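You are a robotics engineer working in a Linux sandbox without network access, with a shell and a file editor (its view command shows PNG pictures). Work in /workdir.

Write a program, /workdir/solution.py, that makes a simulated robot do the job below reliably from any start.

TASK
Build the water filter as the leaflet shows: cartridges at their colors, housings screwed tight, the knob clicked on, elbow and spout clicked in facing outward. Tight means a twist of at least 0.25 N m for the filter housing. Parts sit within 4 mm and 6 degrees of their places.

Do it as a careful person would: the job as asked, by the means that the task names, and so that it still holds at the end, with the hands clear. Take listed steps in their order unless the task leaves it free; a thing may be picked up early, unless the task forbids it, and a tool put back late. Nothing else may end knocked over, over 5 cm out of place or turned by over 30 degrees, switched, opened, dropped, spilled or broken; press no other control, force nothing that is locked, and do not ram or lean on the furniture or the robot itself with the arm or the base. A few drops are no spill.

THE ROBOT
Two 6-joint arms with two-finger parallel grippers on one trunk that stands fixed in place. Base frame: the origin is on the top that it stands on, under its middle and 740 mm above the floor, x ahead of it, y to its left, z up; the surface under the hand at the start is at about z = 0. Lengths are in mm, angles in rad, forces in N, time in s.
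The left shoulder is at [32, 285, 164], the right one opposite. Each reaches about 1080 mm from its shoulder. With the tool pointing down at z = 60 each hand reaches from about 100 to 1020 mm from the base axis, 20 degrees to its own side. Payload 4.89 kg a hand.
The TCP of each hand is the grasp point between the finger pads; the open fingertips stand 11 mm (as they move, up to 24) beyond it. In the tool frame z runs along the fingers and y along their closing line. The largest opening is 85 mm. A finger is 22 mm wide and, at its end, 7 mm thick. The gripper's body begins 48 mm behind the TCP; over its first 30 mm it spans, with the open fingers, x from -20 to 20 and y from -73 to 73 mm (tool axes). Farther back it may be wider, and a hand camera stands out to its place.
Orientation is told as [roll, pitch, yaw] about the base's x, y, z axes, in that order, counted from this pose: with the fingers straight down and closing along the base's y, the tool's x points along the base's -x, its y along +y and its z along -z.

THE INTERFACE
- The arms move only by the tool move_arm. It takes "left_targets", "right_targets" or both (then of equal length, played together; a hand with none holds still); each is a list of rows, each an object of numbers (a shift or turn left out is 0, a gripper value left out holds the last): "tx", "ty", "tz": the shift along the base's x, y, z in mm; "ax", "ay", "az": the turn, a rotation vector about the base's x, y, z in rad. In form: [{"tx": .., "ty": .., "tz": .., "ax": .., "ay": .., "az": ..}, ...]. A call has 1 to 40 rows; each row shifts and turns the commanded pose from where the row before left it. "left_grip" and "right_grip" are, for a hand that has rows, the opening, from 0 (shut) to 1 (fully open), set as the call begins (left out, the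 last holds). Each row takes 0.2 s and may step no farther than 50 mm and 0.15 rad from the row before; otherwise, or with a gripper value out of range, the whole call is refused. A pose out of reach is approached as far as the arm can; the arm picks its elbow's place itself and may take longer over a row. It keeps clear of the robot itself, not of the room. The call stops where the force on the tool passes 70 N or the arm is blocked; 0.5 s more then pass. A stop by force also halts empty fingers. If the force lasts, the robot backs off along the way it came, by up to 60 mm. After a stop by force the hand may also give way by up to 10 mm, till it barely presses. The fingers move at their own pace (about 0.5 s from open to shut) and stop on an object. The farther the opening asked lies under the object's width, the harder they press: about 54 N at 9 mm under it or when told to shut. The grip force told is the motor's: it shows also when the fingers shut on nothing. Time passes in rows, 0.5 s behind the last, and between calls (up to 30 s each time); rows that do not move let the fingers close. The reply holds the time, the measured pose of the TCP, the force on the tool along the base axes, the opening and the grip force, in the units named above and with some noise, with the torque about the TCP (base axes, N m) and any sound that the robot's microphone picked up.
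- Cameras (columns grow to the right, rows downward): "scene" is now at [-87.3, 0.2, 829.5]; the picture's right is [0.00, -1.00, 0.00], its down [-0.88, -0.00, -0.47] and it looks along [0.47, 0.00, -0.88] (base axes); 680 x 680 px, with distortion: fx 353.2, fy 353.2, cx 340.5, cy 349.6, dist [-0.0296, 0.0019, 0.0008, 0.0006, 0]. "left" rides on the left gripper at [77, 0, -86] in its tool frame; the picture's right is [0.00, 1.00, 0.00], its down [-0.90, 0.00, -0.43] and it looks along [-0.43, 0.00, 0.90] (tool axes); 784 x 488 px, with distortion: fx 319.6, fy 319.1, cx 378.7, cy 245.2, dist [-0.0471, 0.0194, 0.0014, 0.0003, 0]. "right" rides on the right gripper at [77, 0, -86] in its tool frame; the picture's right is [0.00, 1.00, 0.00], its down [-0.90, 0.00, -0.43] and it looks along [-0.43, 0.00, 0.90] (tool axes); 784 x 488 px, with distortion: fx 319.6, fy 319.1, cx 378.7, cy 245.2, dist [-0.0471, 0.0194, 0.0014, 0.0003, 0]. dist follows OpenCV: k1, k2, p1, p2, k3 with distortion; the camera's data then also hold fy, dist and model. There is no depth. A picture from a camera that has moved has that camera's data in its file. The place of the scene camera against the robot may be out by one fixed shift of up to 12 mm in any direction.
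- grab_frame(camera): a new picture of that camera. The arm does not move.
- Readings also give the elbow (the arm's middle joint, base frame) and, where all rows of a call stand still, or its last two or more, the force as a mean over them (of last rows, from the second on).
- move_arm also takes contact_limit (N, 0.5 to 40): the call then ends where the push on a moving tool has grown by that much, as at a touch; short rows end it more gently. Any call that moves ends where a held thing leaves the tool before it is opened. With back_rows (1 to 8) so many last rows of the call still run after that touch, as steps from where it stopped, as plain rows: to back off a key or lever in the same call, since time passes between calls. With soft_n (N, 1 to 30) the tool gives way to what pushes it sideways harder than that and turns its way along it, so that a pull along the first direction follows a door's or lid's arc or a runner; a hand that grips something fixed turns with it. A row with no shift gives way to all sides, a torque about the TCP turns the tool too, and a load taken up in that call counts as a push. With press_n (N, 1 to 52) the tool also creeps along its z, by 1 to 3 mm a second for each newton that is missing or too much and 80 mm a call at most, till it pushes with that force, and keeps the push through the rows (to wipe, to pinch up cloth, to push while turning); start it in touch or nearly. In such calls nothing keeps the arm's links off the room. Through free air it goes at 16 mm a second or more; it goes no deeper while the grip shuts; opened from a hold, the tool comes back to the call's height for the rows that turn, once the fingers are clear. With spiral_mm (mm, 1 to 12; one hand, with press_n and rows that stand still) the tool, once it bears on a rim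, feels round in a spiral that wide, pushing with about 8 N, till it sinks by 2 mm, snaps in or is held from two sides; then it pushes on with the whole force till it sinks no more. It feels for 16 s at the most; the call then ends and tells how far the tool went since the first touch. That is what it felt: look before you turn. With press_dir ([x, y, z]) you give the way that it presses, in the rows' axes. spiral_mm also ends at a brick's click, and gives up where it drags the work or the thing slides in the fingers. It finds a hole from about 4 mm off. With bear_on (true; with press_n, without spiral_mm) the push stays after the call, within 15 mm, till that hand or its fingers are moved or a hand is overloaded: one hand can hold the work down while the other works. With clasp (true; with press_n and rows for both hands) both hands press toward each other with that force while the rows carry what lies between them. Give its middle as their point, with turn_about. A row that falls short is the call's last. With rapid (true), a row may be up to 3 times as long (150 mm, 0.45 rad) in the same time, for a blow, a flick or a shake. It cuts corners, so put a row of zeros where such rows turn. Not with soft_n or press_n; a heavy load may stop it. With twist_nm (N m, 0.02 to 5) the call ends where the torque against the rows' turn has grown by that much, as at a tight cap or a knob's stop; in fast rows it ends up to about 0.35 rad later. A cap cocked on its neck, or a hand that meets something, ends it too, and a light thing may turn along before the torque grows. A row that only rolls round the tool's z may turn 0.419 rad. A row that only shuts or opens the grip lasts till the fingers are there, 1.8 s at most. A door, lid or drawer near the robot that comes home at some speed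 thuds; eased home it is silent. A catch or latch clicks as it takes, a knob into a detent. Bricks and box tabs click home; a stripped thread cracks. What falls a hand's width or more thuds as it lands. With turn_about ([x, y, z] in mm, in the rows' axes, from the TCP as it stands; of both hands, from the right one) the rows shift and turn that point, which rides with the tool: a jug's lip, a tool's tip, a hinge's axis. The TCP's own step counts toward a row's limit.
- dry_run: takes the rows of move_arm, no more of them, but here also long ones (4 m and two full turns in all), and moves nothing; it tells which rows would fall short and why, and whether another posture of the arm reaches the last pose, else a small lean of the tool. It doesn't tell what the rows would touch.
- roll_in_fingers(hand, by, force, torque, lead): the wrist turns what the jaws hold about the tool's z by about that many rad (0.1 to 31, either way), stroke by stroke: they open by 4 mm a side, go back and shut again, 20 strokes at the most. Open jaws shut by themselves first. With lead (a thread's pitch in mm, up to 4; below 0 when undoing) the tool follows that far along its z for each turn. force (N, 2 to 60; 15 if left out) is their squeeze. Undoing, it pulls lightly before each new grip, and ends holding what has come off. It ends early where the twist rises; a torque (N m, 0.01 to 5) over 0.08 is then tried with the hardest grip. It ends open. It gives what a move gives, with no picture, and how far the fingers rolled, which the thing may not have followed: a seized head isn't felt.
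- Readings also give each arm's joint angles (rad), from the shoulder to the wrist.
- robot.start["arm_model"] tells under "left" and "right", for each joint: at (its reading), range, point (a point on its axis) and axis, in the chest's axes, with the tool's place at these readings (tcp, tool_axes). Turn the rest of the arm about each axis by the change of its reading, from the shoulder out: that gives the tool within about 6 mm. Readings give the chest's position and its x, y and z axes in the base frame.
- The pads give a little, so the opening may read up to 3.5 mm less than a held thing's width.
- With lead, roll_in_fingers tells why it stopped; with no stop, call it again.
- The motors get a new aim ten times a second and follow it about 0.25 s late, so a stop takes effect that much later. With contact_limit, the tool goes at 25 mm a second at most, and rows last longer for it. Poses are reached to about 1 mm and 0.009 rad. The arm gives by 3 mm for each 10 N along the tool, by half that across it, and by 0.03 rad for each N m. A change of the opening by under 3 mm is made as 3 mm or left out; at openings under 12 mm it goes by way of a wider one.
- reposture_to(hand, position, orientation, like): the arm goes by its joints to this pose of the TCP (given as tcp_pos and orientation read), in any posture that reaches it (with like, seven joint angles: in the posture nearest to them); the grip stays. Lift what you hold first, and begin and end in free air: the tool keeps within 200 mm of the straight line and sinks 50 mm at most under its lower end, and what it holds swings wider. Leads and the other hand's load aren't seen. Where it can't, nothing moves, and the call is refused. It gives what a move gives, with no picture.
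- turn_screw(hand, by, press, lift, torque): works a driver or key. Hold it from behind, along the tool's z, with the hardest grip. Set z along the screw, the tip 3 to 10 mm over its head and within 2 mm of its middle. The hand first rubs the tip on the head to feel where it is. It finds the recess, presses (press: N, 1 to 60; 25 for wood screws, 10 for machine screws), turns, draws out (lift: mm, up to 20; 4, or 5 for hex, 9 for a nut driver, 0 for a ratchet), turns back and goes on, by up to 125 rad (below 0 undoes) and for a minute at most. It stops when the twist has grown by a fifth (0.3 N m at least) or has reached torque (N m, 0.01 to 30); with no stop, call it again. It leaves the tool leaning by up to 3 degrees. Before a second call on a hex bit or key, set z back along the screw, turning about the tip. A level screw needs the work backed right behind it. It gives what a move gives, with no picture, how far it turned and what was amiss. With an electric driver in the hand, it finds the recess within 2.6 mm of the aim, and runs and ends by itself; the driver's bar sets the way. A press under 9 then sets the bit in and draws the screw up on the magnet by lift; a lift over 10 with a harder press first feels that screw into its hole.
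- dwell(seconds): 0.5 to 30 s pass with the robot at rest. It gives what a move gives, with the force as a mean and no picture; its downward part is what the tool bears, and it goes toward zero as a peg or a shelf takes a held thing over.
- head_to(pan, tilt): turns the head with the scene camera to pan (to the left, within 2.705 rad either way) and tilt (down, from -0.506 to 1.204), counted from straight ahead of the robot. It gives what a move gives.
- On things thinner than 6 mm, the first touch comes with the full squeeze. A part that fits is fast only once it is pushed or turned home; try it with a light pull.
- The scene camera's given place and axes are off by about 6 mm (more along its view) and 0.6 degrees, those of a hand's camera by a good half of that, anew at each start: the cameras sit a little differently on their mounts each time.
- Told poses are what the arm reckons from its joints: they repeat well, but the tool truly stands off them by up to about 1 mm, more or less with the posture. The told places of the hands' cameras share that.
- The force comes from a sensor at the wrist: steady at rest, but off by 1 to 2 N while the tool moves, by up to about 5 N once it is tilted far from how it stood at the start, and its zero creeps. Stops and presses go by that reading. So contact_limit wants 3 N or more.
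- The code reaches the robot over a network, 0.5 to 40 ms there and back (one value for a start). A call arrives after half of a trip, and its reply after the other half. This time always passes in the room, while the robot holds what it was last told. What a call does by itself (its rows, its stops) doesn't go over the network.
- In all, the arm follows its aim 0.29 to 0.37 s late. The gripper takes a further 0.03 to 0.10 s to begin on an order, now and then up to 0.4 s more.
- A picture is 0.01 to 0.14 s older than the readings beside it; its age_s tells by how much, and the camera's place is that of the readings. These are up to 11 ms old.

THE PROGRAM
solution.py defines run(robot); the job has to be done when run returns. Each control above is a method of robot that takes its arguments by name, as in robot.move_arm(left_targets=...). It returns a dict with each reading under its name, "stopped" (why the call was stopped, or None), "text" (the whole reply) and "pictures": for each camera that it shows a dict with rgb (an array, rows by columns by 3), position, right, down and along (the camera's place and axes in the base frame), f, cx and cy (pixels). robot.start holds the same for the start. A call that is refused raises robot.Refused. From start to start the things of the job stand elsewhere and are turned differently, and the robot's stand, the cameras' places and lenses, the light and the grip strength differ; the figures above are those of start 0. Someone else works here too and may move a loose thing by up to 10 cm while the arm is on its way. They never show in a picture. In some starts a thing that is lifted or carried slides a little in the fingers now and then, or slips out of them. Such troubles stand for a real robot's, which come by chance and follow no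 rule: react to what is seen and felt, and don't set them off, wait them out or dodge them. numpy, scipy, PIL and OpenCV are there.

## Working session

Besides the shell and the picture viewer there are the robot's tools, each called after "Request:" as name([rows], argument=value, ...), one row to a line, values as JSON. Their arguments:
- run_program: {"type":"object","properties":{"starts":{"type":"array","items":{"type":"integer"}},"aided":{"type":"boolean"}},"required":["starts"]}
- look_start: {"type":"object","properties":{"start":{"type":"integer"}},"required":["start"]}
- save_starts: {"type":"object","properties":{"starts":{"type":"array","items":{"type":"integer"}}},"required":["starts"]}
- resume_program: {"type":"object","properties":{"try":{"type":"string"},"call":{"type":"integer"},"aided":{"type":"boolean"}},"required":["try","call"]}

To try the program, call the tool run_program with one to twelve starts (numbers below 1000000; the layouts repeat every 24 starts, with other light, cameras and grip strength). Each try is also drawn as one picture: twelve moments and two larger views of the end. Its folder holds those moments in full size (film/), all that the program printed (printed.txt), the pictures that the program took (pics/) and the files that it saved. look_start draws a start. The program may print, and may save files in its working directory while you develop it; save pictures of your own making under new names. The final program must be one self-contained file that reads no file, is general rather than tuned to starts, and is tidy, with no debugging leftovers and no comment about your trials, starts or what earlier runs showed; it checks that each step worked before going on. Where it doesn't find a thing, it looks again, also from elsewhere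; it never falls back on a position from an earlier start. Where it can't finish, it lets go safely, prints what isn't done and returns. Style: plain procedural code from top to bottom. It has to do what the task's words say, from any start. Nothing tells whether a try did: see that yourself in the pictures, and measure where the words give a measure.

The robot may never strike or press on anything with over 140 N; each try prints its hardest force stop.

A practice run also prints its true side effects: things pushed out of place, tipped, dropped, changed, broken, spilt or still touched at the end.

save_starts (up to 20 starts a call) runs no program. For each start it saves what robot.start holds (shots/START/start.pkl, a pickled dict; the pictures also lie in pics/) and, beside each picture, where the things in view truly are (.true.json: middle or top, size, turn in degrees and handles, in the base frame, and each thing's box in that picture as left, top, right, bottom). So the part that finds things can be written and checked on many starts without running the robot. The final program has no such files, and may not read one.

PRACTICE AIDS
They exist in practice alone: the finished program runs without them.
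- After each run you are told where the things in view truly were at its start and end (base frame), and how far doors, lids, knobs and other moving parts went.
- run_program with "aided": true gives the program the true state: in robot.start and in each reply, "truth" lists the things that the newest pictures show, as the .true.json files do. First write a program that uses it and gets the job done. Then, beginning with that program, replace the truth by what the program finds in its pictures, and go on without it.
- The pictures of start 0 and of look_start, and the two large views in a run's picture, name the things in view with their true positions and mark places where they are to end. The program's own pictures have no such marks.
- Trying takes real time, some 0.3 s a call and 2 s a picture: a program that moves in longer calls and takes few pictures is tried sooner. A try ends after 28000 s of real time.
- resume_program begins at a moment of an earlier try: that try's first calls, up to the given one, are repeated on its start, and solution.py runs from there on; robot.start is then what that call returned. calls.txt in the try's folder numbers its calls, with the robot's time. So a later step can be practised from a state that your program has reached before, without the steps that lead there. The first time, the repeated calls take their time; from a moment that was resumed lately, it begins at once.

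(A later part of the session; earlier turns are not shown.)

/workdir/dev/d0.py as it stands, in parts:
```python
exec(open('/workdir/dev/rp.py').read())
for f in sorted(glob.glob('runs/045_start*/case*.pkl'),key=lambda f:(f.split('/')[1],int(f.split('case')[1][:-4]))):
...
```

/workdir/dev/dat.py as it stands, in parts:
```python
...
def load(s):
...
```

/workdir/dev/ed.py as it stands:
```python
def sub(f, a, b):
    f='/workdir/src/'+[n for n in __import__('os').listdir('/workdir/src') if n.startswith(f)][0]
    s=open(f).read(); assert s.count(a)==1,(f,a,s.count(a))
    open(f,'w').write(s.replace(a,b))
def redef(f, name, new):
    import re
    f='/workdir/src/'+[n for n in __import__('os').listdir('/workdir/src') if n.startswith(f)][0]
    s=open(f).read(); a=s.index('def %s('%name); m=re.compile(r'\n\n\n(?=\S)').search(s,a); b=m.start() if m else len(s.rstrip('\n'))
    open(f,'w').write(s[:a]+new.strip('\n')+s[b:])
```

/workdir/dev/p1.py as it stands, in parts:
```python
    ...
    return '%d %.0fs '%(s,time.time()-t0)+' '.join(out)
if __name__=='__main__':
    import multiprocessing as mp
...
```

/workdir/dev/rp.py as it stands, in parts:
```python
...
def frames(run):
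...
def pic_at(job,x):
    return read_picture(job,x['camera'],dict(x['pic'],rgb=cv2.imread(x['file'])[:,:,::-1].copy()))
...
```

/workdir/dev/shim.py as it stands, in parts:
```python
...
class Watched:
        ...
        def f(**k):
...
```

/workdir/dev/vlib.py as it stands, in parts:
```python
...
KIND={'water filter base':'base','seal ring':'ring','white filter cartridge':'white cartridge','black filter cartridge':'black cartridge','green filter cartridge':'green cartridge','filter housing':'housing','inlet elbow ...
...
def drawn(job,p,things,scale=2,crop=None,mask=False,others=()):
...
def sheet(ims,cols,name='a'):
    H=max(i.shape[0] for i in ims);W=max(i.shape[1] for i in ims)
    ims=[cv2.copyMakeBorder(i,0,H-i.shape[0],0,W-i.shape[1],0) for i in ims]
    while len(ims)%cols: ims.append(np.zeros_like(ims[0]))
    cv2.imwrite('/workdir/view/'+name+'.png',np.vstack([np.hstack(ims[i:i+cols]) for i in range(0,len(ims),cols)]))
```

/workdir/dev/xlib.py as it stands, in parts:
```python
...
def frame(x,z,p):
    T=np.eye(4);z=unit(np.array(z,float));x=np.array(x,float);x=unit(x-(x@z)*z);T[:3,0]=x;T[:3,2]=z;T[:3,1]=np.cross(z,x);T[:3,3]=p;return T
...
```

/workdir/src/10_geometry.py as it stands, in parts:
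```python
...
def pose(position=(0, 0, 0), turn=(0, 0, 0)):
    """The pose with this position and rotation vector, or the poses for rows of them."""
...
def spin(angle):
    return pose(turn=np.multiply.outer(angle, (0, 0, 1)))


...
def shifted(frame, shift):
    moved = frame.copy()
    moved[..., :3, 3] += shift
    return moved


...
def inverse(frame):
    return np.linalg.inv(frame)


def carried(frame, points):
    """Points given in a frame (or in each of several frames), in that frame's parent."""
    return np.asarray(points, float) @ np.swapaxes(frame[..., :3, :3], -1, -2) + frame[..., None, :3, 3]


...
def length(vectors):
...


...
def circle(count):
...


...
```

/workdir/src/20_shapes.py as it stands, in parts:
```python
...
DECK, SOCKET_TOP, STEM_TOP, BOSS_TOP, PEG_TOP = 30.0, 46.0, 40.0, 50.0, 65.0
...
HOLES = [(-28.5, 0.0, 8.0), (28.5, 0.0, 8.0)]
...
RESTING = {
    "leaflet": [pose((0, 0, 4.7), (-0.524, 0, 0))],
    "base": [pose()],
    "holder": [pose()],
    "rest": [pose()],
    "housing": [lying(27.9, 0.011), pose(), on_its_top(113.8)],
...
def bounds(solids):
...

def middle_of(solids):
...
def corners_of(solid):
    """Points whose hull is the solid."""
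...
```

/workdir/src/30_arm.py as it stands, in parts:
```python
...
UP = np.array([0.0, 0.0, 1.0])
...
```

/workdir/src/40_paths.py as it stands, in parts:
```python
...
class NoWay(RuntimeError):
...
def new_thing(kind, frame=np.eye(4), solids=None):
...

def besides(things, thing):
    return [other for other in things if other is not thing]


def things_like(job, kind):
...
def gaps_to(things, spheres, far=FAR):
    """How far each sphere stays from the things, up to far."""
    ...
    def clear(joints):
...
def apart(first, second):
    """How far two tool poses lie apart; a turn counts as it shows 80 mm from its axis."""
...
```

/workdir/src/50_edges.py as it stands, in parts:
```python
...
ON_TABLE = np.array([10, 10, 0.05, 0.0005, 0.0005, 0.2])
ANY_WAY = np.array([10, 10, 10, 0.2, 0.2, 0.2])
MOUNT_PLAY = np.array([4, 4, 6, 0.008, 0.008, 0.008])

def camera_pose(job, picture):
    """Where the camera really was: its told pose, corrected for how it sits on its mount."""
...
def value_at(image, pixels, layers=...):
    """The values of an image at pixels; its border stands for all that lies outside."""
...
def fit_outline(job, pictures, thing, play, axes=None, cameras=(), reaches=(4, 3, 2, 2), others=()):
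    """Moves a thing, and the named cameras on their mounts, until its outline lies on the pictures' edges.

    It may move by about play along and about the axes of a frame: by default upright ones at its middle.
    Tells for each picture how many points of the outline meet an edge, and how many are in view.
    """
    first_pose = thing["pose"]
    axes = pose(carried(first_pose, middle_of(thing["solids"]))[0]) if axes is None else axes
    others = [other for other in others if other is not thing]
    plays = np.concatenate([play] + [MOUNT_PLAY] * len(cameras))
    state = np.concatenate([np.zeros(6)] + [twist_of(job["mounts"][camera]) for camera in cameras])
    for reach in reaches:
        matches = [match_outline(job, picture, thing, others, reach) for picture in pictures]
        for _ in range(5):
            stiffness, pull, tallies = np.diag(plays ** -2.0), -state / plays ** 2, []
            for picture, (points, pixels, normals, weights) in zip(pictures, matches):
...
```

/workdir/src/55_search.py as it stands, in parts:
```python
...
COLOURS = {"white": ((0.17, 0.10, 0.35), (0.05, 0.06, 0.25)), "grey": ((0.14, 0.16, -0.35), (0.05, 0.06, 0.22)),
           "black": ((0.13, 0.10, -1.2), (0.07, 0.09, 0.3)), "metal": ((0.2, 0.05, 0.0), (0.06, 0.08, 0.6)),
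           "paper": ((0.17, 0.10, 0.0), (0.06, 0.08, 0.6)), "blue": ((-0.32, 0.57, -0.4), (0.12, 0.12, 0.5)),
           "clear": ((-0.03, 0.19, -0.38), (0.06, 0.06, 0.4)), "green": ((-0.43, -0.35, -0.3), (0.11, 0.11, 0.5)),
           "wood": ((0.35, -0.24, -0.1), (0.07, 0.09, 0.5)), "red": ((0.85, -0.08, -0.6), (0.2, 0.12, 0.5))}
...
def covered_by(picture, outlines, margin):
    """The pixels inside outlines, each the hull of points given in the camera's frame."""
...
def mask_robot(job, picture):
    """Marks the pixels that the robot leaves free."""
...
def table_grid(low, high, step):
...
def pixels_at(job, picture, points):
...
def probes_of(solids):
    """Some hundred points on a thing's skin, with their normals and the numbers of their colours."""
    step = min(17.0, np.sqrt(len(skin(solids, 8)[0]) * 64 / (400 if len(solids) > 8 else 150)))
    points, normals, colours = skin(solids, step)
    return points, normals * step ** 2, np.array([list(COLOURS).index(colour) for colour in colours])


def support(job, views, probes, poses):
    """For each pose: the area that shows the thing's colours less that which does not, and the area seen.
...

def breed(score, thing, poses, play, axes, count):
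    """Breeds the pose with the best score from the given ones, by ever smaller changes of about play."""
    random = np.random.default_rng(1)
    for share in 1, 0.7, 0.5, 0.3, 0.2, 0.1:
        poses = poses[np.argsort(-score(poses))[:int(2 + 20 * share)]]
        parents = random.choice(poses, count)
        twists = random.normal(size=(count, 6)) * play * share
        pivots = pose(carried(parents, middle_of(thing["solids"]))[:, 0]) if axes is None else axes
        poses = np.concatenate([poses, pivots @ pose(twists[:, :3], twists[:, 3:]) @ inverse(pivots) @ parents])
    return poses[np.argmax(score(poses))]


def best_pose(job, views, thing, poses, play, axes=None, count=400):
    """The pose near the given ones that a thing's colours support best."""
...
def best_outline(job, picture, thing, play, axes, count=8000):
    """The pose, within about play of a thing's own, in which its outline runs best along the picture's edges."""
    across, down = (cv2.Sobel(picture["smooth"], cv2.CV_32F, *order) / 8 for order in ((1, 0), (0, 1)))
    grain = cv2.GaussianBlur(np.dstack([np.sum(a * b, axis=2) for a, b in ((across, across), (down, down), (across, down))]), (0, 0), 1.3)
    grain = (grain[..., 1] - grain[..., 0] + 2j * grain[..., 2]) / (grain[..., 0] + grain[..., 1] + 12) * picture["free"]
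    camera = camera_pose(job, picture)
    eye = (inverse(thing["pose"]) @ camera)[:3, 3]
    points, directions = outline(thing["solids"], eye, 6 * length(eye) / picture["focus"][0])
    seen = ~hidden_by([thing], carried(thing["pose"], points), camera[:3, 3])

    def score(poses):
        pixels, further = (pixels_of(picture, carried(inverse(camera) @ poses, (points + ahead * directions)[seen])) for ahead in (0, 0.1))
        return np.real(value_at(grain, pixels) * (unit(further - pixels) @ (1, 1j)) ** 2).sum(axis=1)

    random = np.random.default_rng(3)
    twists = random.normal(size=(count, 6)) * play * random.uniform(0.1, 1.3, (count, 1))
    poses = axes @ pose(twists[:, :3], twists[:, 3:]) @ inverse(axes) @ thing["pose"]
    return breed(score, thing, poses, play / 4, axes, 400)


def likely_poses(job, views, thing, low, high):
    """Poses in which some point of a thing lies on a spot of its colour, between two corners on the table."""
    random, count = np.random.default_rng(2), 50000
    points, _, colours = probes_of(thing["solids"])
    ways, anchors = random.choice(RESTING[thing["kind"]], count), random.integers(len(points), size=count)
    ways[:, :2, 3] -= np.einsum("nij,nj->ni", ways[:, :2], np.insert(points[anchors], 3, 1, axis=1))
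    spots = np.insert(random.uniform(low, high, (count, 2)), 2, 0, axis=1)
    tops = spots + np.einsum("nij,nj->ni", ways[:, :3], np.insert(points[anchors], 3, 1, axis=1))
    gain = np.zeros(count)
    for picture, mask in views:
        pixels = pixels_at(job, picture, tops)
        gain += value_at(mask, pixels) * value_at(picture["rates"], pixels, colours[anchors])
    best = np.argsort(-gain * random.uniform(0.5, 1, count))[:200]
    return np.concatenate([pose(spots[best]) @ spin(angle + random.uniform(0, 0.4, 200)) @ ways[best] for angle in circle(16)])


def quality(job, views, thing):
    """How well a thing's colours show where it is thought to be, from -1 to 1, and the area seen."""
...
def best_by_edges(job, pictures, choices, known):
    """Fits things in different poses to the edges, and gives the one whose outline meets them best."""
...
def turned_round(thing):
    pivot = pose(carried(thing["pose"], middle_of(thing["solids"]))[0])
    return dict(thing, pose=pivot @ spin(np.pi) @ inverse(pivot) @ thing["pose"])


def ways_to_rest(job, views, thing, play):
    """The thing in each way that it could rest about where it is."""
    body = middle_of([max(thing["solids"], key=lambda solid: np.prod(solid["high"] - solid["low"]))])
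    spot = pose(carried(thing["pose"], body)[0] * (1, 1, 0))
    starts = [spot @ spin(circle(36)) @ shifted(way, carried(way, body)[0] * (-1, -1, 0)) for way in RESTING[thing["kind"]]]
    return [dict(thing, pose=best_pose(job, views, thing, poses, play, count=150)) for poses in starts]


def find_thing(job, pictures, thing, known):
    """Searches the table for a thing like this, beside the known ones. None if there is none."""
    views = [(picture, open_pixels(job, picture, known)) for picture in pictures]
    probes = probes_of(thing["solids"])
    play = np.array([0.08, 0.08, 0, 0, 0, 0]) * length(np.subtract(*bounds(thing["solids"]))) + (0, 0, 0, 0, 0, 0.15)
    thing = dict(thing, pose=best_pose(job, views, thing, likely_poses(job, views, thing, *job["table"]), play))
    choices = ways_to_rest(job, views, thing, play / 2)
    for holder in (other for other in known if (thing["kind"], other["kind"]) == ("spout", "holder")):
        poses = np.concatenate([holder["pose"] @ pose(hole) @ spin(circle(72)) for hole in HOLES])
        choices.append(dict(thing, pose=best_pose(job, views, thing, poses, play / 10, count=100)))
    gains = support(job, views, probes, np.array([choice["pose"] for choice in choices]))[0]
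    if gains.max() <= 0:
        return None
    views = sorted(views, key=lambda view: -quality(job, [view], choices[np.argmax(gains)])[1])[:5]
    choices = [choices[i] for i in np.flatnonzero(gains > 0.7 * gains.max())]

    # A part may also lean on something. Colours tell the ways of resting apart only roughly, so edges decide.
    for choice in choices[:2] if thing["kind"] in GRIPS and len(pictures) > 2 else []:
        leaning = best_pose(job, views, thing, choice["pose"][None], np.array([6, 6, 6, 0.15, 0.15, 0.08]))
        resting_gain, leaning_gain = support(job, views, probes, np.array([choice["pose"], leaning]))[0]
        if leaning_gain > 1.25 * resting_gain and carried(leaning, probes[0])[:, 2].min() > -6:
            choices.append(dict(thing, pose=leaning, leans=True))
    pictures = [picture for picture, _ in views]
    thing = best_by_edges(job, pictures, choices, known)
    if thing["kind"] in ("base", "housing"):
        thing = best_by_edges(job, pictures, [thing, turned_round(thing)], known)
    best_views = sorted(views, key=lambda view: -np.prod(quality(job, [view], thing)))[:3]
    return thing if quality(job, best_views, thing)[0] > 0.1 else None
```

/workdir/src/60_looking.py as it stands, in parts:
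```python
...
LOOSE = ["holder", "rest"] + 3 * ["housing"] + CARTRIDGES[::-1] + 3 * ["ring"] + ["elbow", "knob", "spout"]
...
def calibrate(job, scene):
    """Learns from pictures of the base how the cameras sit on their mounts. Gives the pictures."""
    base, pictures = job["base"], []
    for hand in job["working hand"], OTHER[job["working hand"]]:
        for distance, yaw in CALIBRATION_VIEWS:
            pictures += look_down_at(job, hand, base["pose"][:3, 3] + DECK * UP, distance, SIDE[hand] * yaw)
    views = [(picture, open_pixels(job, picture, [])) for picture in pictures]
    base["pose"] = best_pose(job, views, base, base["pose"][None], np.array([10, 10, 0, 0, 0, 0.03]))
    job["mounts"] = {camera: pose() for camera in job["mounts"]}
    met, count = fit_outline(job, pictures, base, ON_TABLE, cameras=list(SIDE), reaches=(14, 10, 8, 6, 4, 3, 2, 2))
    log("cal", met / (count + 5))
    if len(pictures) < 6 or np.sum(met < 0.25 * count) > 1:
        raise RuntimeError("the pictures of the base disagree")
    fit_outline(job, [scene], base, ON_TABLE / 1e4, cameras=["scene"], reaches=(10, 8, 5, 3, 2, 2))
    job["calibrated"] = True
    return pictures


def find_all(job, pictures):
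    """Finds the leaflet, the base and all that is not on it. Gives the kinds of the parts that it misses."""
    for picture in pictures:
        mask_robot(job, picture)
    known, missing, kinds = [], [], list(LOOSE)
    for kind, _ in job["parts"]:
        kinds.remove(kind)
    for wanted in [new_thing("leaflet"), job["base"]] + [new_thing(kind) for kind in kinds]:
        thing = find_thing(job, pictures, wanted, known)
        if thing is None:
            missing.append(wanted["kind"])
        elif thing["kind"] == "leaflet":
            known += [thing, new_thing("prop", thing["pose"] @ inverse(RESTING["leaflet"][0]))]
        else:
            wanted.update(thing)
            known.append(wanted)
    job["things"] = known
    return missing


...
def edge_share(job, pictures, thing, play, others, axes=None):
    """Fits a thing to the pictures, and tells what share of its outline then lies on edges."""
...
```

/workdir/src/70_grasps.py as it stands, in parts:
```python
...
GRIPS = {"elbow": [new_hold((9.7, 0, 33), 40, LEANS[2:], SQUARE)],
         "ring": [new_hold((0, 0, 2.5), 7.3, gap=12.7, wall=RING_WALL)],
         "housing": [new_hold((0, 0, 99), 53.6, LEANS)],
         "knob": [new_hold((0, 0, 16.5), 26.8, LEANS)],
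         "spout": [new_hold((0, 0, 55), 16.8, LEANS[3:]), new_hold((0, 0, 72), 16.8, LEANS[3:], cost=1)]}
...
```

```bash
cd /workdir && cp -r src src_bak_045 && cat > /tmp/e1.py <<'EOF'
exec(open('/workdir/dev/ed.py').read())
redef('55','open_pixels','''def colour_numbers(names):
    return np.array([list(COLOURS).index(name) for name in names])


def open_pixels(job, picture, known):
    """The free pixels that look down on the table and show none of the known things, but maybe what lies on them."""
    camera = inverse(camera_pose(job, picture))
    table = carried(camera, table_grid(job["table"][0] + 20, job["table"][1] - 15, 10).reshape(-1, 3))
    mask = picture["free"] & covered_by(picture, [table], 0)
    for thing in known:
        colours = {solid["colour"] for solid in thing["solids"]}
        covered = covered_by(picture, [carried(camera @ thing["pose"], corners_of(solid)) for solid in thing["solids"]], 3)
        # The leaflet is printed in all colours.
        if "paper" not in colours:
            covered[covered] = picture["table"][covered] | (picture["rates"][covered][:, colour_numbers(colours)].max(axis=1) > -30)
        mask &= ~covered
    return mask
''')
sub('55','np.array([list(COLOURS).index(colour) for colour in colours])','colour_numbers(colours)')
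redef('55','likely_poses','''def on_deck_or_table(spots, known):
    """Points on the table, raised to the deck where the base is."""
    bases = [thing for thing in known if thing["kind"] == "base"]
    return spots + np.outer(gaps_to(bases, np.insert(spots + 15 * UP, 3, 0, axis=1)) < 0, DECK * UP)


def likely_poses(job, views, thing, known):
    """Resting poses in which some point of a thing lies on a spot of its colour."""
    random, count = np.random.default_rng(2), 50000
    points, _, colours = probes_of(thing["solids"])
    ways, anchors = random.choice(RESTING[thing["kind"]], count), random.integers(len(points), size=count)
    ways[:, :2, 3] -= np.einsum("nij,nj->ni", ways[:, :2], np.insert(points[anchors], 3, 1, axis=1))
    spots = on_deck_or_table(np.insert(random.uniform(*job["table"], (count, 2)), 2, 0, axis=1), known)
    tops = spots + np.einsum("nij,nj->ni", ways[:, :3], np.insert(points[anchors], 3, 1, axis=1))
    gain = np.zeros(count)
    for picture, mask in views:
        pixels = pixels_at(job, picture, tops)
        gain += value_at(mask, pixels) * value_at(picture["rates"], pixels, colours[anchors])
    best = np.argsort(-gain * random.uniform(0.5, 1, count))[:200]
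    return np.concatenate([pose(spots[best]) @ spin(angle + random.uniform(0, 0.4, 200)) @ ways[best] for angle in circle(16)])
''')
redef('55','ways_to_rest','''def ways_to_rest(job, views, thing, play, known):
    """The thing in each way that it could rest about where it is."""
    body = middle_of([max(thing["solids"], key=lambda solid: np.prod(solid["high"] - solid["low"]))])
    spot = on_deck_or_table(carried(thing["pose"], body) * (1, 1, 0), known)[0]
    choices = []
    for level, way in itertools.product({0, spot[2]}, RESTING[thing["kind"]]):
        poses = pose((*spot[:2], level)) @ spin(circle(36)) @ shifted(way, carried(way, body)[0] * (-1, -1, 0))
        choices.append(dict(thing, pose=best_pose(job, views, thing, poses, play, count=150), leans=level > 0))
    return choices


def leaning(job, views, thing):
    """The thing in the pose of any tilt and height, near its own, that its colours support best."""
    poses = scattered(thing["pose"], pose(centre_of(thing)), LEANING_PLAY, 3000)
    return dict(thing, pose=best_pose(job, views, thing, poses, LEANING_PLAY / 4), leans=True)


def best_views(job, views, thing, count):
    return sorted(views, key=lambda view: -quality(job, [view], thing)[1])[:count]
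''')
sub('55','''    random = np.random.default_rng(3)
    twists = random.normal(size=(count, 6)) * play * random.uniform(0.1, 1.3, (count, 1))
    poses = axes @ pose(twists[:, :3], twists[:, 3:]) @ inverse(axes) @ thing["pose"]
    return breed(score, thing, poses, play / 4, axes, 400)
''','''    return breed(score, thing, scattered(thing["pose"], axes, play, count), play / 4, axes, 400)
''')
sub('55','''def breed(''','''def scattered(frame, axes, play, count):
    """Random poses that differ from one by up to about play along and about the axes of a frame."""
    random = np.random.default_rng(3)
    twists = random.normal(size=(count, 6)) * play * random.uniform(0.1, 1.3, (count, 1))
    return axes @ pose(twists[:, :3], twists[:, 3:]) @ inverse(axes) @ frame


def breed(''')
sub('55','pivot = pose(carried(thing["pose"], middle_of(thing["solids"]))[0])','pivot = pose(centre_of(thing))')
sub('50','axes = pose(carried(first_pose, middle_of(thing["solids"]))[0]) if','axes = pose(centre_of(thing)) if')
sub('40','''def besides(''','''def centre_of(thing):
    return carried(thing["pose"], middle_of(thing["solids"]))[0]


def besides(''')
sub('50','MOUNT_PLAY =','LEANING_PLAY = np.array([10, 10, 10, 0.5, 0.5, 0.2])\nMOUNT_PLAY =')
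redef('55','find_thing','''def find_thing(job, pictures, thing, known):
    """Searches the table for a thing like this, beside the known ones. None if there is none."""
    views = [(picture, open_pixels(job, picture, known)) for picture in pictures]
    probes = probes_of(thing["solids"])
    play = np.array([0.08, 0.08, 0, 0, 0, 0]) * length(np.subtract(*bounds(thing["solids"]))) + (0, 0, 0, 0, 0, 0.15)
    thing = dict(thing, pose=best_pose(job, views, thing, likely_poses(job, views, thing, known), play))
    choices = ways_to_rest(job, views, thing, play / 2, known)
    for holder in (other for other in known if (thing["kind"], other["kind"]) == ("spout", "holder")):
        poses = np.concatenate([holder["pose"] @ pose(hole) @ spin(circle(72)) for hole in HOLES])
        choices.append(dict(thing, pose=best_pose(job, views, thing, poses, play / 10, count=100)))
    gains = support(job, views, probes, np.array([choice["pose"] for choice in choices]))[0]
    if gains.max() <= 0:
        return None
    views = best_views(job, views, choices[np.argmax(gains)], 5)
    choices = [choices[i] for i in np.argsort(-gains) if gains[i] > 0.7 * gains.max()]

    # A part may also lean on something. Colours tell the ways of resting apart only roughly, so edges decide.
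    if thing["kind"] in GRIPS and len(pictures) > 2:
        choices += [leaning(job, views, choice) for choice in choices[:2]] + [dict(choices[0], leans=True)]
    pictures = [picture for picture, _ in views]
    thing = best_by_edges(job, pictures, choices, known)
    if thing["kind"] in ("base", "housing"):
        thing = best_by_edges(job, pictures, [thing, turned_round(thing)], known)
    log("  found", thing["kind"], thing["leans"], centre_of(thing), quality(job, views, thing), edge_share(job, pictures, dict(thing), ON_TABLE, known))
    fairest = sorted(views, key=lambda view: -np.prod(quality(job, [view], thing)))[:3]
    return thing if quality(job, fairest, thing)[0] > 0.1 else None
''')
redef('60','find_all','''def with_prop(things):
    return things + [new_thing("prop", thing["pose"] @ inverse(RESTING["leaflet"][0]))
                     for thing in things if thing["kind"] == "leaflet"]


def still_there(job, pictures, thing, others):
    """Whether the pictures show a thing where it was. If so, it is measured anew."""
    views = best_views(job, [(picture, open_pixels(job, picture, others)) for picture in pictures], thing, 4)
    fitted = dict(thing)
    edges = edge_share(job, [picture for picture, _ in views], fitted, ON_TABLE, others)
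    colours = quality(job, views, fitted)[0]
    log("  still", thing["kind"], centre_of(thing), round(colours, 2), round(edges, 2), round(apart(fitted["pose"], thing["pose"]), 1))
    if edges < 0.3 or edges + colours < 0.6:
        return False
    thing.update(fitted)
    return True


def find_all(job, pictures, before):
    """Finds the leaflet, the base and all that is not on it, first where it was before. Gives the kinds that it misses."""
    for picture in pictures:
        mask_robot(job, picture)
    known = [thing for thing in before if still_there(job, pictures, thing, with_prop(besides(before, thing)))]
    missing, kinds = [], ["leaflet", "base"] + LOOSE
    for kind in [kind for kind, _ in job["parts"]] + [thing["kind"] for thing in known]:
        kinds.remove(kind)
    for kind in kinds:
        wanted = job["base"] if kind == "base" else new_thing(kind)
        thing = find_thing(job, pictures, wanted, with_prop(known))
        if thing is None:
            missing.append(kind)
        else:
            wanted.update(thing)
            known.append(wanted)
    job["things"] = with_prop(known)
    return missing
''')
EOF
python3 /tmp/e1.py && cat > dev/d1.py <<'EOF'
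exec(open('/workdir/dev/rp.py').read())
LOG=[]
def log(*a): LOG.append(' '.join(str(np.round(x,2)) if not isinstance(x,str) else x for x in a))
CASES=sorted(glob.glob('/workdir/runs/04[5-9]_start*/case*.pkl')+glob.glob('/workdir/runs/05*_start*/case*.pkl'),key=lambda f:(f.split('/')[3],int(f.split('case')[1][:-4])))
def case(f):
    c=pickle.load(open(f,'rb'));F=frames(f.split('/')[3]);job=c['before'];job['held']=dict(left=None,right=None)
    job['things']=[t for t in job['things'] if t['kind']!='unseen']
    X=[F[k] for k in F if c['first']<k<=c['last']];P=[];T={}
    for x in X:
        job['reading']=x['before'];p=pic_at(job,x);p['close']=x['call']>c['second'];P.append(p)
        for t in x['truth'] or []: T[(t['name'],)+tuple(np.round(np.array(t['centre'])/8))]=t
    U=[]
    for t in T.values():
        if not any(u['name']==t['name'] and length(np.subtract(u['centre'],t['centre']))<6 for u in U): U.append(t)
    return c,job,P,U
def score(job,T):
    out=[]
    for tr in T:
        k=KIND.get(tr['name'])
        if k in (None,'leaflet','base'): continue
        ts=things_like(job,k)
        if not ts: out.append(k+' MISSING');continue
        def mid(t):
            p=carried(t['pose'],np.vstack([corners_of(s) for s in t['solids']]));return (p.min(0)+p.max(0))/2
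        e,t=min(((min(length(mid(t)-tr['centre']),length(centre_of(t)-tr['centre'])),t) for t in ts),key=lambda a:a[0])
        tilt=np.degrees(np.arccos(np.clip(t['pose'][2,2],-1,1)));d=abs(tilt-tr['tilt'])
        if k=='ring' or 'cart' in k: d=min(d,abs(180-tilt-tr['tilt']))
        if e>3 or d>4 or t['leans']: out.append('%s e%.0f tilt%.0f/%d%s'%(k[:5],e,tilt,tr['tilt'],' L' if t['leans'] else ''))
    return '; '.join(out)
def one(i):
    LOG.clear();c,job,P,T=case(CASES[i]);t0=time.time()
    before=[t for t in job['things'] if t['kind']!='prop']
    m1=find_all(job,[p for p in P if not p['close']],before);a=score(job,T);t1=time.time();LOG.append('--')
    m2=find_all(job,P,before);b=score(job,T)
    return i,'%2d %s %s %.0fs | %s %s || %s %s'%(i,CASES[i][23:-4],c['kind'][:5],t1-t0,m1 or '',a,m2 or '',b),list(LOG),job['things']
if __name__=='__main__':
    import multiprocessing as mp
    with mp.Pool(2) as pool:
        for i,txt,L,th in pool.imap(one,list(map(int,sys.argv[1:])) or range(len(CASES))):
            print(txt,flush=True);open('/workdir/view/d%d.txt'%i,'w').write('\n'.join(L)+'\n');pickle.dump(th,open('/workdir/view/d%d.pkl'%i,'wb'))
EOF
OMP_NUM_THREADS=1 timeout 570 python3 dev/d1.py 0 2 4 8 12 15 23 25; cat view/d4.txt
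```

```text
multiprocessing.pool.RemoteTraceback: 
"""
Traceback (most recent call last):
  File "/workdir/dev/d1.py", line 33, in one
    m1=find_all(job,[p for p in P if not p['close']],before);a=score(job,T);t1=time.time();LOG.append('--')
  File "/workdir/src/60_looking.py", line 100, in find_all
    thing = find_thing(job, pictures, wanted, with_prop(known))
  File "/workdir/src/55_search.py", line 280, in find_thing
    log("  found", thing["kind"], thing["leans"], centre_of(thing), quality(job, views, thing), edge_share(job, pictures, dict(thing), ON_TABLE, known))
    ~~~^^^^^^^^^^^^^^^^^^^^^^^^^^^^^^^^^^^^^^^^^^^^^^^^^^^^^^^^^^^^^^^^^^^^^^^^^^^^^^^^^^^^^^^^^^^^^^^^^^^^^^^^^^^^^^^^^^^^^^^^^^^^^^^^^^^^^^^^^^^^^^^^^
  File "/workdir/dev/d1.py", line 3, in log
    def log(*a): LOG.append(' '.join(str(np.round(x,2)) if not isinstance(x,str) else x for x in a))
                            ~~~~~~~~^^^^^^^^^^^^^^^^^^^^^^^^^^^^^^^^^^^^^^^^^^^^^^^^^^^^^^^^^^^^^^^
  File "/workdir/dev/d1.py", line 3, in <genexpr>
    def log(*a): LOG.append(' '.join(str(np.round(x,2)) if not isinstance(x,str) else x for x in a))
                                         ~~~~~~~~^^^^^
numpy._core._exceptions._UFuncOutputCastingError: Cannot cast ufunc 'multiply' output from dtype('float64') to dtype('bool') with casting rule 'same_kind'
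"""

The above exception was the direct cause of the following exception:

Traceback (most recent call last):
  File "/workdir/dev/d1.py", line 39, in <module>
    for i,txt,L,th in pool.imap(one,list(map(int,sys.argv[1:])) or range(len(CASES))):
                      ~~~~~~~~~^^^^^^^^^^^^^^^^^^^^^^^^^^^^^^^^^^^^^^^^^^^^^^^^^^^^^^
numpy._core._exceptions._UFuncOutputCastingError: Cannot cast ufunc 'multiply' output from dtype('float64') to dtype('bool') with casting rule 'same_kind'
cat: view/d4.txt: No such file or directory
```

```bash
cd /workdir && sed -i 's/not isinstance(x,str) else x/not isinstance(x,(str,bool,np.bool_)) else str(x)/' dev/d1.py && OMP_NUM_THREADS=1 timeout 570 python3 dev/d1.py 0 2 4 8 12 15 23 25; cat view/d4.txt
```

```text
 0 48/case77 knob 7s |  knob e2 tilt1/0 L ||  knob e1 tilt1/0 L
 2 48/case235 ring 5s |  ring e1 tilt2/0 L ||  ring e0 tilt1/0 L; housi e3 tilt91/91
 4 50/case79 ring 10s |  ring e1 tilt2/0 L ||  ring e2 tilt1/0 L
 8 51/case49 ring 7s |  ring e4 tilt65/66 L ||  ring e1 tilt66/66 L
12 57/case126 ring 11s |  ring e1 tilt0/0 L ||  ring e2 tilt1/0 L
15 58/case45 ring 24s |  ring e1 tilt1/0 L ||  ring e1 tilt2/0 L
23 60/case179 ring 14s |  ring e1 tilt30/31 L; black e6 tilt90/90 ||  ring e1 tilt30/31 L; black e6 tilt90/90
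25 62/case147 ring 6s |  ring e0 tilt23/23 L ||  ring e1 tilt23/23 L
  still leaflet [606.55  48.43 133.01] 0.85 0.74 1.2
  still base [315.21  81.67  34.03] 0.83 0.44 1.7
  still holder [ 446.21 -246.76   10.98] 0.87 0.37 0.7
  still rest [ 209.8  -272.27    5.99] 0.85 0.83 1.1
  still housing [477.13 337.35  27.25] 0.64 0.33 1.7
  still housing [343.01 356.74  56.85] 0.57 0.36 0.9
  still housing [475.69 506.46  27.26] 0.71 0.46 2.5
  still green cartridge [300.18 490.68  45.  ] 0.32 0.48 3.5
  still black cartridge [214.41 459.11  45.  ] 0.43 0.45 5.6
  still white cartridge [179.26 346.66  45.  ] 0.47 0.53 1.0
  still ring [ 210.53 -274.4    14.5 ] 0.88 0.63 1.0
  still ring [ 242.77 -352.57   14.5 ] 0.91 0.63 2.9
  still elbow [199.88 -38.72   9.11] 0.73 0.38 1.7
  still knob [ 341.05 -228.41   11.  ] 0.65 0.43 2.6
  still spout [ 431.01 -407.11    9.94] 0.66 0.39 2.6
  found ring True [259.16 105.89  32.23] [   0.8 3110.5] 0.5
--
  still leaflet [606.62  50.34 133.03] 0.87 0.78 1.0
  still base [316.49  80.64  34.05] 0.83 0.49 1.4
  still holder [ 446.87 -247.01   10.95] 0.87 0.38 0.0
  still rest [ 210.92 -272.52    5.99] 0.86 0.83 0.0
  still housing [478.84 337.34  27.25] 0.63 0.37 0.4
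  still housing [343.9  356.86  56.84] 0.67 0.39 1.1
  still housing [476.1  509.19  27.26] 0.71 0.42 0.0
  still green cartridge [298.15 487.79  44.98] 0.32 0.47 1.8
  still black cartridge [215.16 461.08  45.  ] 0.44 0.5 1.5
  still white cartridge [179.35 346.92  45.  ] 0.52 0.37 0.4
  still ring [ 211.19 -273.65   14.49] 0.87 0.63 0.9
  still ring [ 243.73 -351.21   14.5 ] 0.91 0.62 1.6
  still elbow [198.69 -39.49   9.11] 0.75 0.44 1.5
  still knob [ 340.34 -229.91   11.  ] 0.6 0.29 1.9
  still spout [ 431.06 -406.38    9.95] 0.66 0.38 0.1
  found ring True [259.51 105.88  31.22] [   0.9  4220.02] 0.76
  found knob False [ 339.22 -228.55   10.99] [   0.62 2551.55] 0.37
```

```bash
cd /workdir && OMP_NUM_THREADS=1 timeout 570 python3 dev/d1.py 1 3 5 6 7 9 10 11 13 14 16 17 18 19 20 21 22 24 26 27 28 29 30 31; grep -h "still" view/d*.txt | awk '{e=$(NF-1);c=$(NF-2); if (e<0.33||e+c<0.7) print}' | cut -c8- | sort | awk '{print}' | head -70
```

```text
 1 48/case199 green 11s |  green e6 tilt90/90; knob e2 tilt83/88 L ||  white e0 tilt0/0 L; green e7 tilt90/90
 3 48/case269 white 9s |  ring e6 tilt0/0; green e4 tilt94/90 L ||  ring e6 tilt0/0; green e6 tilt89/90 L
 5 50/case127 green 13s |  ring e2 tilt2/0 L; green e6 tilt90/90 ||  ring e2 tilt1/0 L; green e6 tilt90/90
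 6 50/case226 white 17s |  ring e2 tilt8/0 L ||  ring e3 tilt0/0 L; green e3 tilt90/90
 7 50/case325 knob 19s |  ring e1 tilt1/0 L ||  ring e1 tilt3/0 L; housi e4 tilt91/91
 9 51/case147 knob 11s |  ring e27 tilt0/66 ||  ring e27 tilt0/66
10 51/case233 black 14s |  ring e17 tilt79/66 L ||  ring e27 tilt0/66
11 51/case266 white 11s |  ring e1 tilt65/66 L ||  ring e17 tilt36/66 L
13 57/case180 white 18s |  ring e1 tilt1/0 L ||  ring e2 tilt2/0 L
14 57/case234 knob 13s |  ring e1 tilt1/0 L ||  ring e1 tilt1/0 L
16 58/case93 housi 15s |  ring e2 tilt2/0 L ||  ring e1 tilt0/0 L
17 58/case127 black 14s |  ring e7 tilt25/0 L ||  ring e7 tilt25/0 L
18 58/case175 knob 13s |  ring e4 tilt11/0 L ||  ring e4 tilt11/0 L
19 58/case211 white 19s |  ring e3 tilt6/0 L ||  ring e3 tilt6/0 L
20 60/case44 housi 6s |   ||  
21 60/case77 white 7s |   ||  
22 60/case139 black 15s |  black e7 tilt90/90 ||  
24 62/case78 black 11s |   ||  
26 62/case185 white 6s |  white e1 tilt115/66 L; ring e0 tilt23/23 L; black e7 tilt90/90 ||  white e0 tilt115/66 L; ring e0 tilt23/23 L; black e7 tilt90/90
27 62/case222 knob 6s |  white e16 tilt90/66; ring e1 tilt23/23 L; black e8 tilt90/90; knob e4 tilt122/88 L ||  white e1 tilt66/66 L; ring e1 tilt23/23 L; black e9 tilt90/90; knob e1 tilt96/88 L; rest e3 tilt0/0
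28 65/case135 knob 6s |  knob e1 tilt0/180 ||  knob e1 tilt0/180
29 65/case172 housi 10s |  knob e1 tilt0/180 ||  knob e1 tilt0/180
30 65/case206 black 6s |  knob e1 tilt0/180 ||  white e633 tilt90/0; knob e1 tilt0/180
31 65/case242 ring 8s |  ring e13 tilt0/0; knob e1 tilt0/180 ||  knob e4 tilt0/180
 base [595.08  63.57  34.02] 0.67 0.24 0.9
 black cartridge [383.42 108.48  18.6 ] -0.28 0.13 2.4
 black cartridge [383.42 108.48  18.6 ] -0.32 0.08 1.2
 elbow [ 390.42 -194.17    9.08] 0.76 0.25 0.8
 elbow [569.08 340.79  22.47] -0.97 0.24 14.4
 elbow [569.08 340.79  22.47] -0.97 0.24 14.4
 green cartridge [242.85 269.08  44.99] 0.25 0.43 5.1
 green cartridge [296.63 439.14  44.99] 0.16 0.39 2.1
 green cartridge [296.63 439.14  44.99] 0.25 0.42 1.5
 green cartridge [312.01 348.93  45.  ] 0.38 0.26 5.8
 green cartridge [312.01 348.93  45.  ] 0.38 0.27 5.4
 green cartridge [312.04 349.69  44.99] 0.22 0.34 5.2
 green cartridge [312.04 349.69  44.99] 0.27 0.35 6.0
 green cartridge [312.91 349.32  44.98] 0.37 0.31 1.7
 green cartridge [313.2  349.17  44.96] 0.29 0.34 2.2
 green cartridge [327.61  85.59  18.6 ] 0.29 0.23 3.5
 green cartridge [327.61  85.59  18.6 ] 0.32 0.24 1.0
 green cartridge [659.06 354.04  18.6 ] 0.34 0.24 1.7
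 green cartridge [659.06 354.04  18.6 ] 0.36 0.23 1.5
 housing [272.64 395.33  27.37] 0.65 0.3 1.6
 housing [274.02 394.09  27.37] 0.64 0.31 0.1
 housing [318.19 358.71  27.32] -0.44 0.1 5.0
 housing [318.19 358.71  27.32] -0.48 0.07 8.4
 housing [360.75 160.    27.33] -0.97 0.0 2.0
 housing [360.75 160.    27.33] -0.97 0.0 8.0
 housing [367.72 309.95  27.25] 0.69 0.31 0.9
 housing [367.89 309.93  27.27] 0.68 0.32 0.2
 housing [368.53 309.53  27.26] 0.67 0.25 1.9
 housing [369.57 444.13  56.93] 0.68 0.24 3.5
 housing [369.57 444.13  56.93] 0.68 0.24 3.5
 housing [369.79 444.12  56.87] 0.72 0.31 2.8
 housing [370.05 443.8   56.89] 0.69 0.29 2.8
 housing [370.05 443.8   56.89] 0.69 0.29 2.8
 housing [370.3  444.42  56.88] 0.67 0.29 3.2
 housing [370.3  444.42  56.88] 0.7 0.3 2.1
 housing [373.53 263.89  27.24] -0.96 0.03 3.1
 housing [373.53 263.89  27.24] -0.97 0.01 6.5
 housing [406.6  367.54  56.92] 0.61 0.27 2.0
 housing [406.96 367.08  56.91] 0.68 0.23 2.5
 housing [407.01 368.66  56.9 ] 0.66 0.25 0.9
 housing [407.01 368.66  56.9 ] 0.66 0.26 0.9
 housing [407.03 368.66  56.92] 0.69 0.31 0.6
 housing [407.1  368.82  56.92] 0.69 0.31 1.8
 housing [407.58 369.33  56.86] 0.66 0.25 1.1
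 housing [407.58 369.33  56.86] 0.75 0.28 2.0
 housing [420.47 200.49  27.24] 0.56 0.29 1.2
 housing [420.47 200.49  27.24] 0.56 0.29 1.2
 housing [446.21  91.97  27.27] -0.92 0.08 1.8
 housing [446.21  91.97  27.27] -0.93 0.12 6.7
 housing [454.29 218.45  27.36] -0.41 0.07 1.5
 housing [454.29 218.45  27.36] -0.5 0.07 1.5
 housing [462.45 248.81  27.27] 0.52 0.23 7.7
 housing [462.45 248.81  27.27] 0.57 0.2 11.3
 housing [478.67 337.44  27.28] 0.71 0.32 1.0
 housing [499.54 414.9   27.27] 0.73 0.24 0.7
 housing [499.54 414.9   27.27] 0.75 0.27 0.7
 knob [ 340.34 -229.91   11.  ] 0.6 0.29 1.9
 knob [ 424.96 -271.83   11.  ] 0.31 0.32 1.0
 knob [ 425.81 -271.41   11.  ] 0.39 0.29 0.6
 knob [427.08 -10.15  13.  ] -0.44 0.0 0.0
 knob [427.08 -10.15  13.  ] -0.46 0.0 0.0
 leaflet [219.1   58.56 133.06] -0.77 0.25 1.6
 leaflet [219.1   58.56 133.06] 0.27 0.22 1.3
 ring [ 296.7  -349.51   14.49] 0.89 0.32 3.7
 ring [263.93 -71.39   2.5 ] 0.59 0.0 0.0
 ring [276.21 -76.48   2.5 ] -0.06 0.33 3.5
 ring [276.21 -76.48   2.5 ] -0.08 0.32 3.6
 spout [ 382.06 -246.88    9.96] 0.7 0.3 1.9
 white cartridge [ 652.17 -257.67   18.6 ] 0.0 0.24 1.6
 white cartridge [ 652.17 -257.67   18.6 ] 0.0 0.24 1.8
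```

```bash
cd /workdir && grep -E "white|leaflet" view/d30.txt; cat > dev/d2.py <<'EOF'
exec(open('/workdir/dev/d1.py').read().split("if __name__")[0])
ims=[]
for a in sys.argv[1:]:
    i,kind=a.split(':');i=int(i);c,job,P,T=case(CASES[i]);job['things']=pickle.load(open('/workdir/view/d%d.pkl'%i,'rb'))
    ts=[t for t in job['things'] if kind in t['kind']];t=min(ts,key=lambda t:length(centre_of(t)-c['truth']['centre']))
    views=best_views(job,[(p,open_pixels(job,p,besides(job['things'],t))) for p in P],t,3)
    print(a,centre_of(t),c['truth'])
    for p,m in views: ims.append(drawn(job,p,[t],3,(420,330),others=job['things']))
sheet(ims,3)
EOF
python3 dev/d2.py 30:white 1:green 28:knob 27:knob
```

```text
  still leaflet [586.47 -67.99 133.05] 0.85 0.88 0.2
  still white cartridge [148.55 120.82  45.01] -0.04 0.66 5.3
  still leaflet [586.66 -68.25 133.07] 0.86 0.86 0.1
  still white cartridge [149.51 122.14  45.  ] 0.12 0.39 4.7
  found white cartridge False [ 656.26 -257.44   18.6 ] [   0.61 3922.93] 0.31
30:white [ 656.26 -257.44   18.6 ] {'name': 'black filter cartridge', 'centre': [281.0, 220.0, 19.0], 'size': [37.0, 37.0, 90.0], 'yaw': -40.0, 'tilt': 90, 'foot_top_z': [-7.0, 44.0]}
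1:green [328.27  83.86  18.6 ] {'name': 'green filter cartridge', 'centre': [326.0, 90.0, 19.0], 'size': [37.0, 37.0, 90.0], 'yaw': 16.0, 'tilt': 90, 'foot_top_z': [-1.0, 38.0]}
28:knob [ 425.07 -270.46   11.02] {'name': 'flow knob', 'centre': [425.0, -271.0, 11.0], 'size': [27.0, 27.0, 22.0], 'yaw': -137.0, 'tilt': 180, 'foot_top_z': [0.0, 22.0]}
27:knob [482.56 -99.83  13.36] {'name': 'flow knob', 'centre': [483.0, -100.0, 13.0], 'size': [27.0, 27.0, 22.0], 'yaw': -155.0, 'tilt': 88, 'foot_top_z': [-5.0, 32.0]}
```

View /workdir/view/a.png

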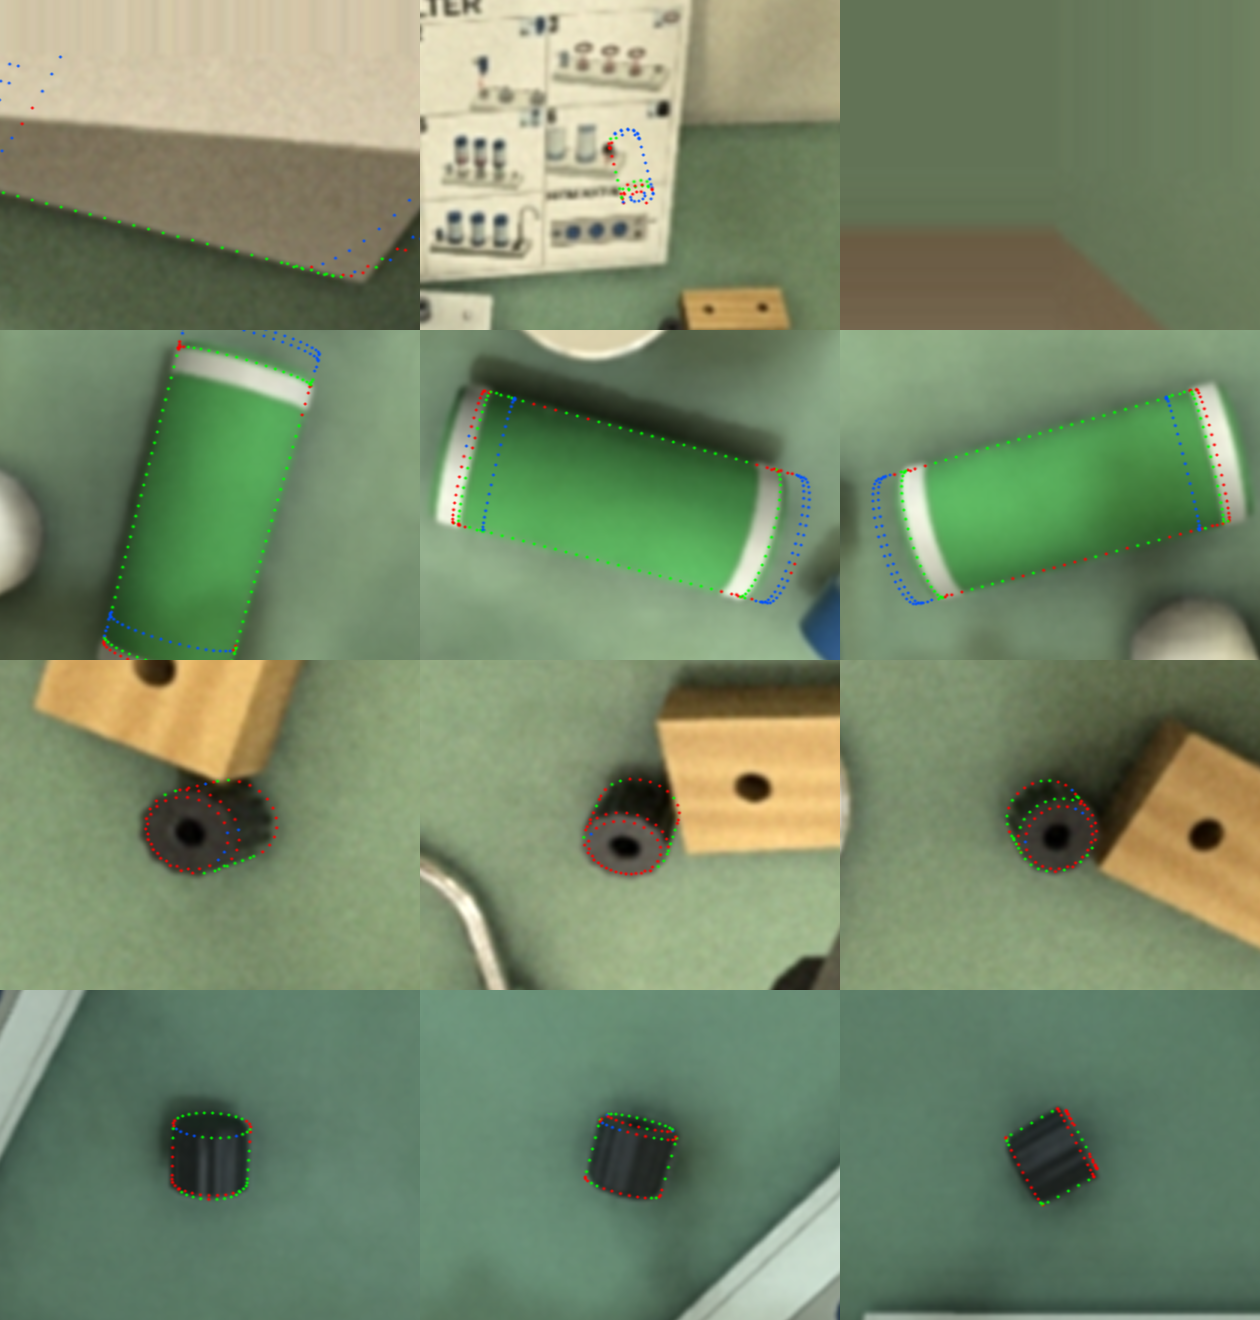

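```bash
cd /workdir && cat > /tmp/v.py <<'EOF'
exec(open('/workdir/dev/d1.py').read().split("if __name__")[0])
ims=[]
for i in 30,22:
    c,job,P,T=case(CASES[i]);job['things']=pickle.load(open('/workdir/view/d%d.pkl'%i,'rb'))
    t=things_like(job,'prop')[0];L=things_like(job,'leaflet')[0]
    def back(p):
        e=carried(inverse(t['pose']),camera_pose(job,p)[:3,3])[0];u=pixels_at(job,p,carried(t['pose'],(np.sign(e[0])*180,150,30)))[0]
        return abs(e[0])*(0<u[0]<784)*(0<u[1]<488)
    for p in sorted(P[1:],key=lambda p:-back(p))[:2]:
        im=np.clip(p['smooth'][:,:,::-1]*1.2,0,255).astype(np.uint8);m=open_pixels(job,p,[t,L])
        im[cv2.Canny(m.astype(np.uint8)*255,50,100)>0]=(0,0,255);ims.append(im)
sheet(ims,2)
EOF
python3 /tmp/v.py
```

```text
(no output)
```

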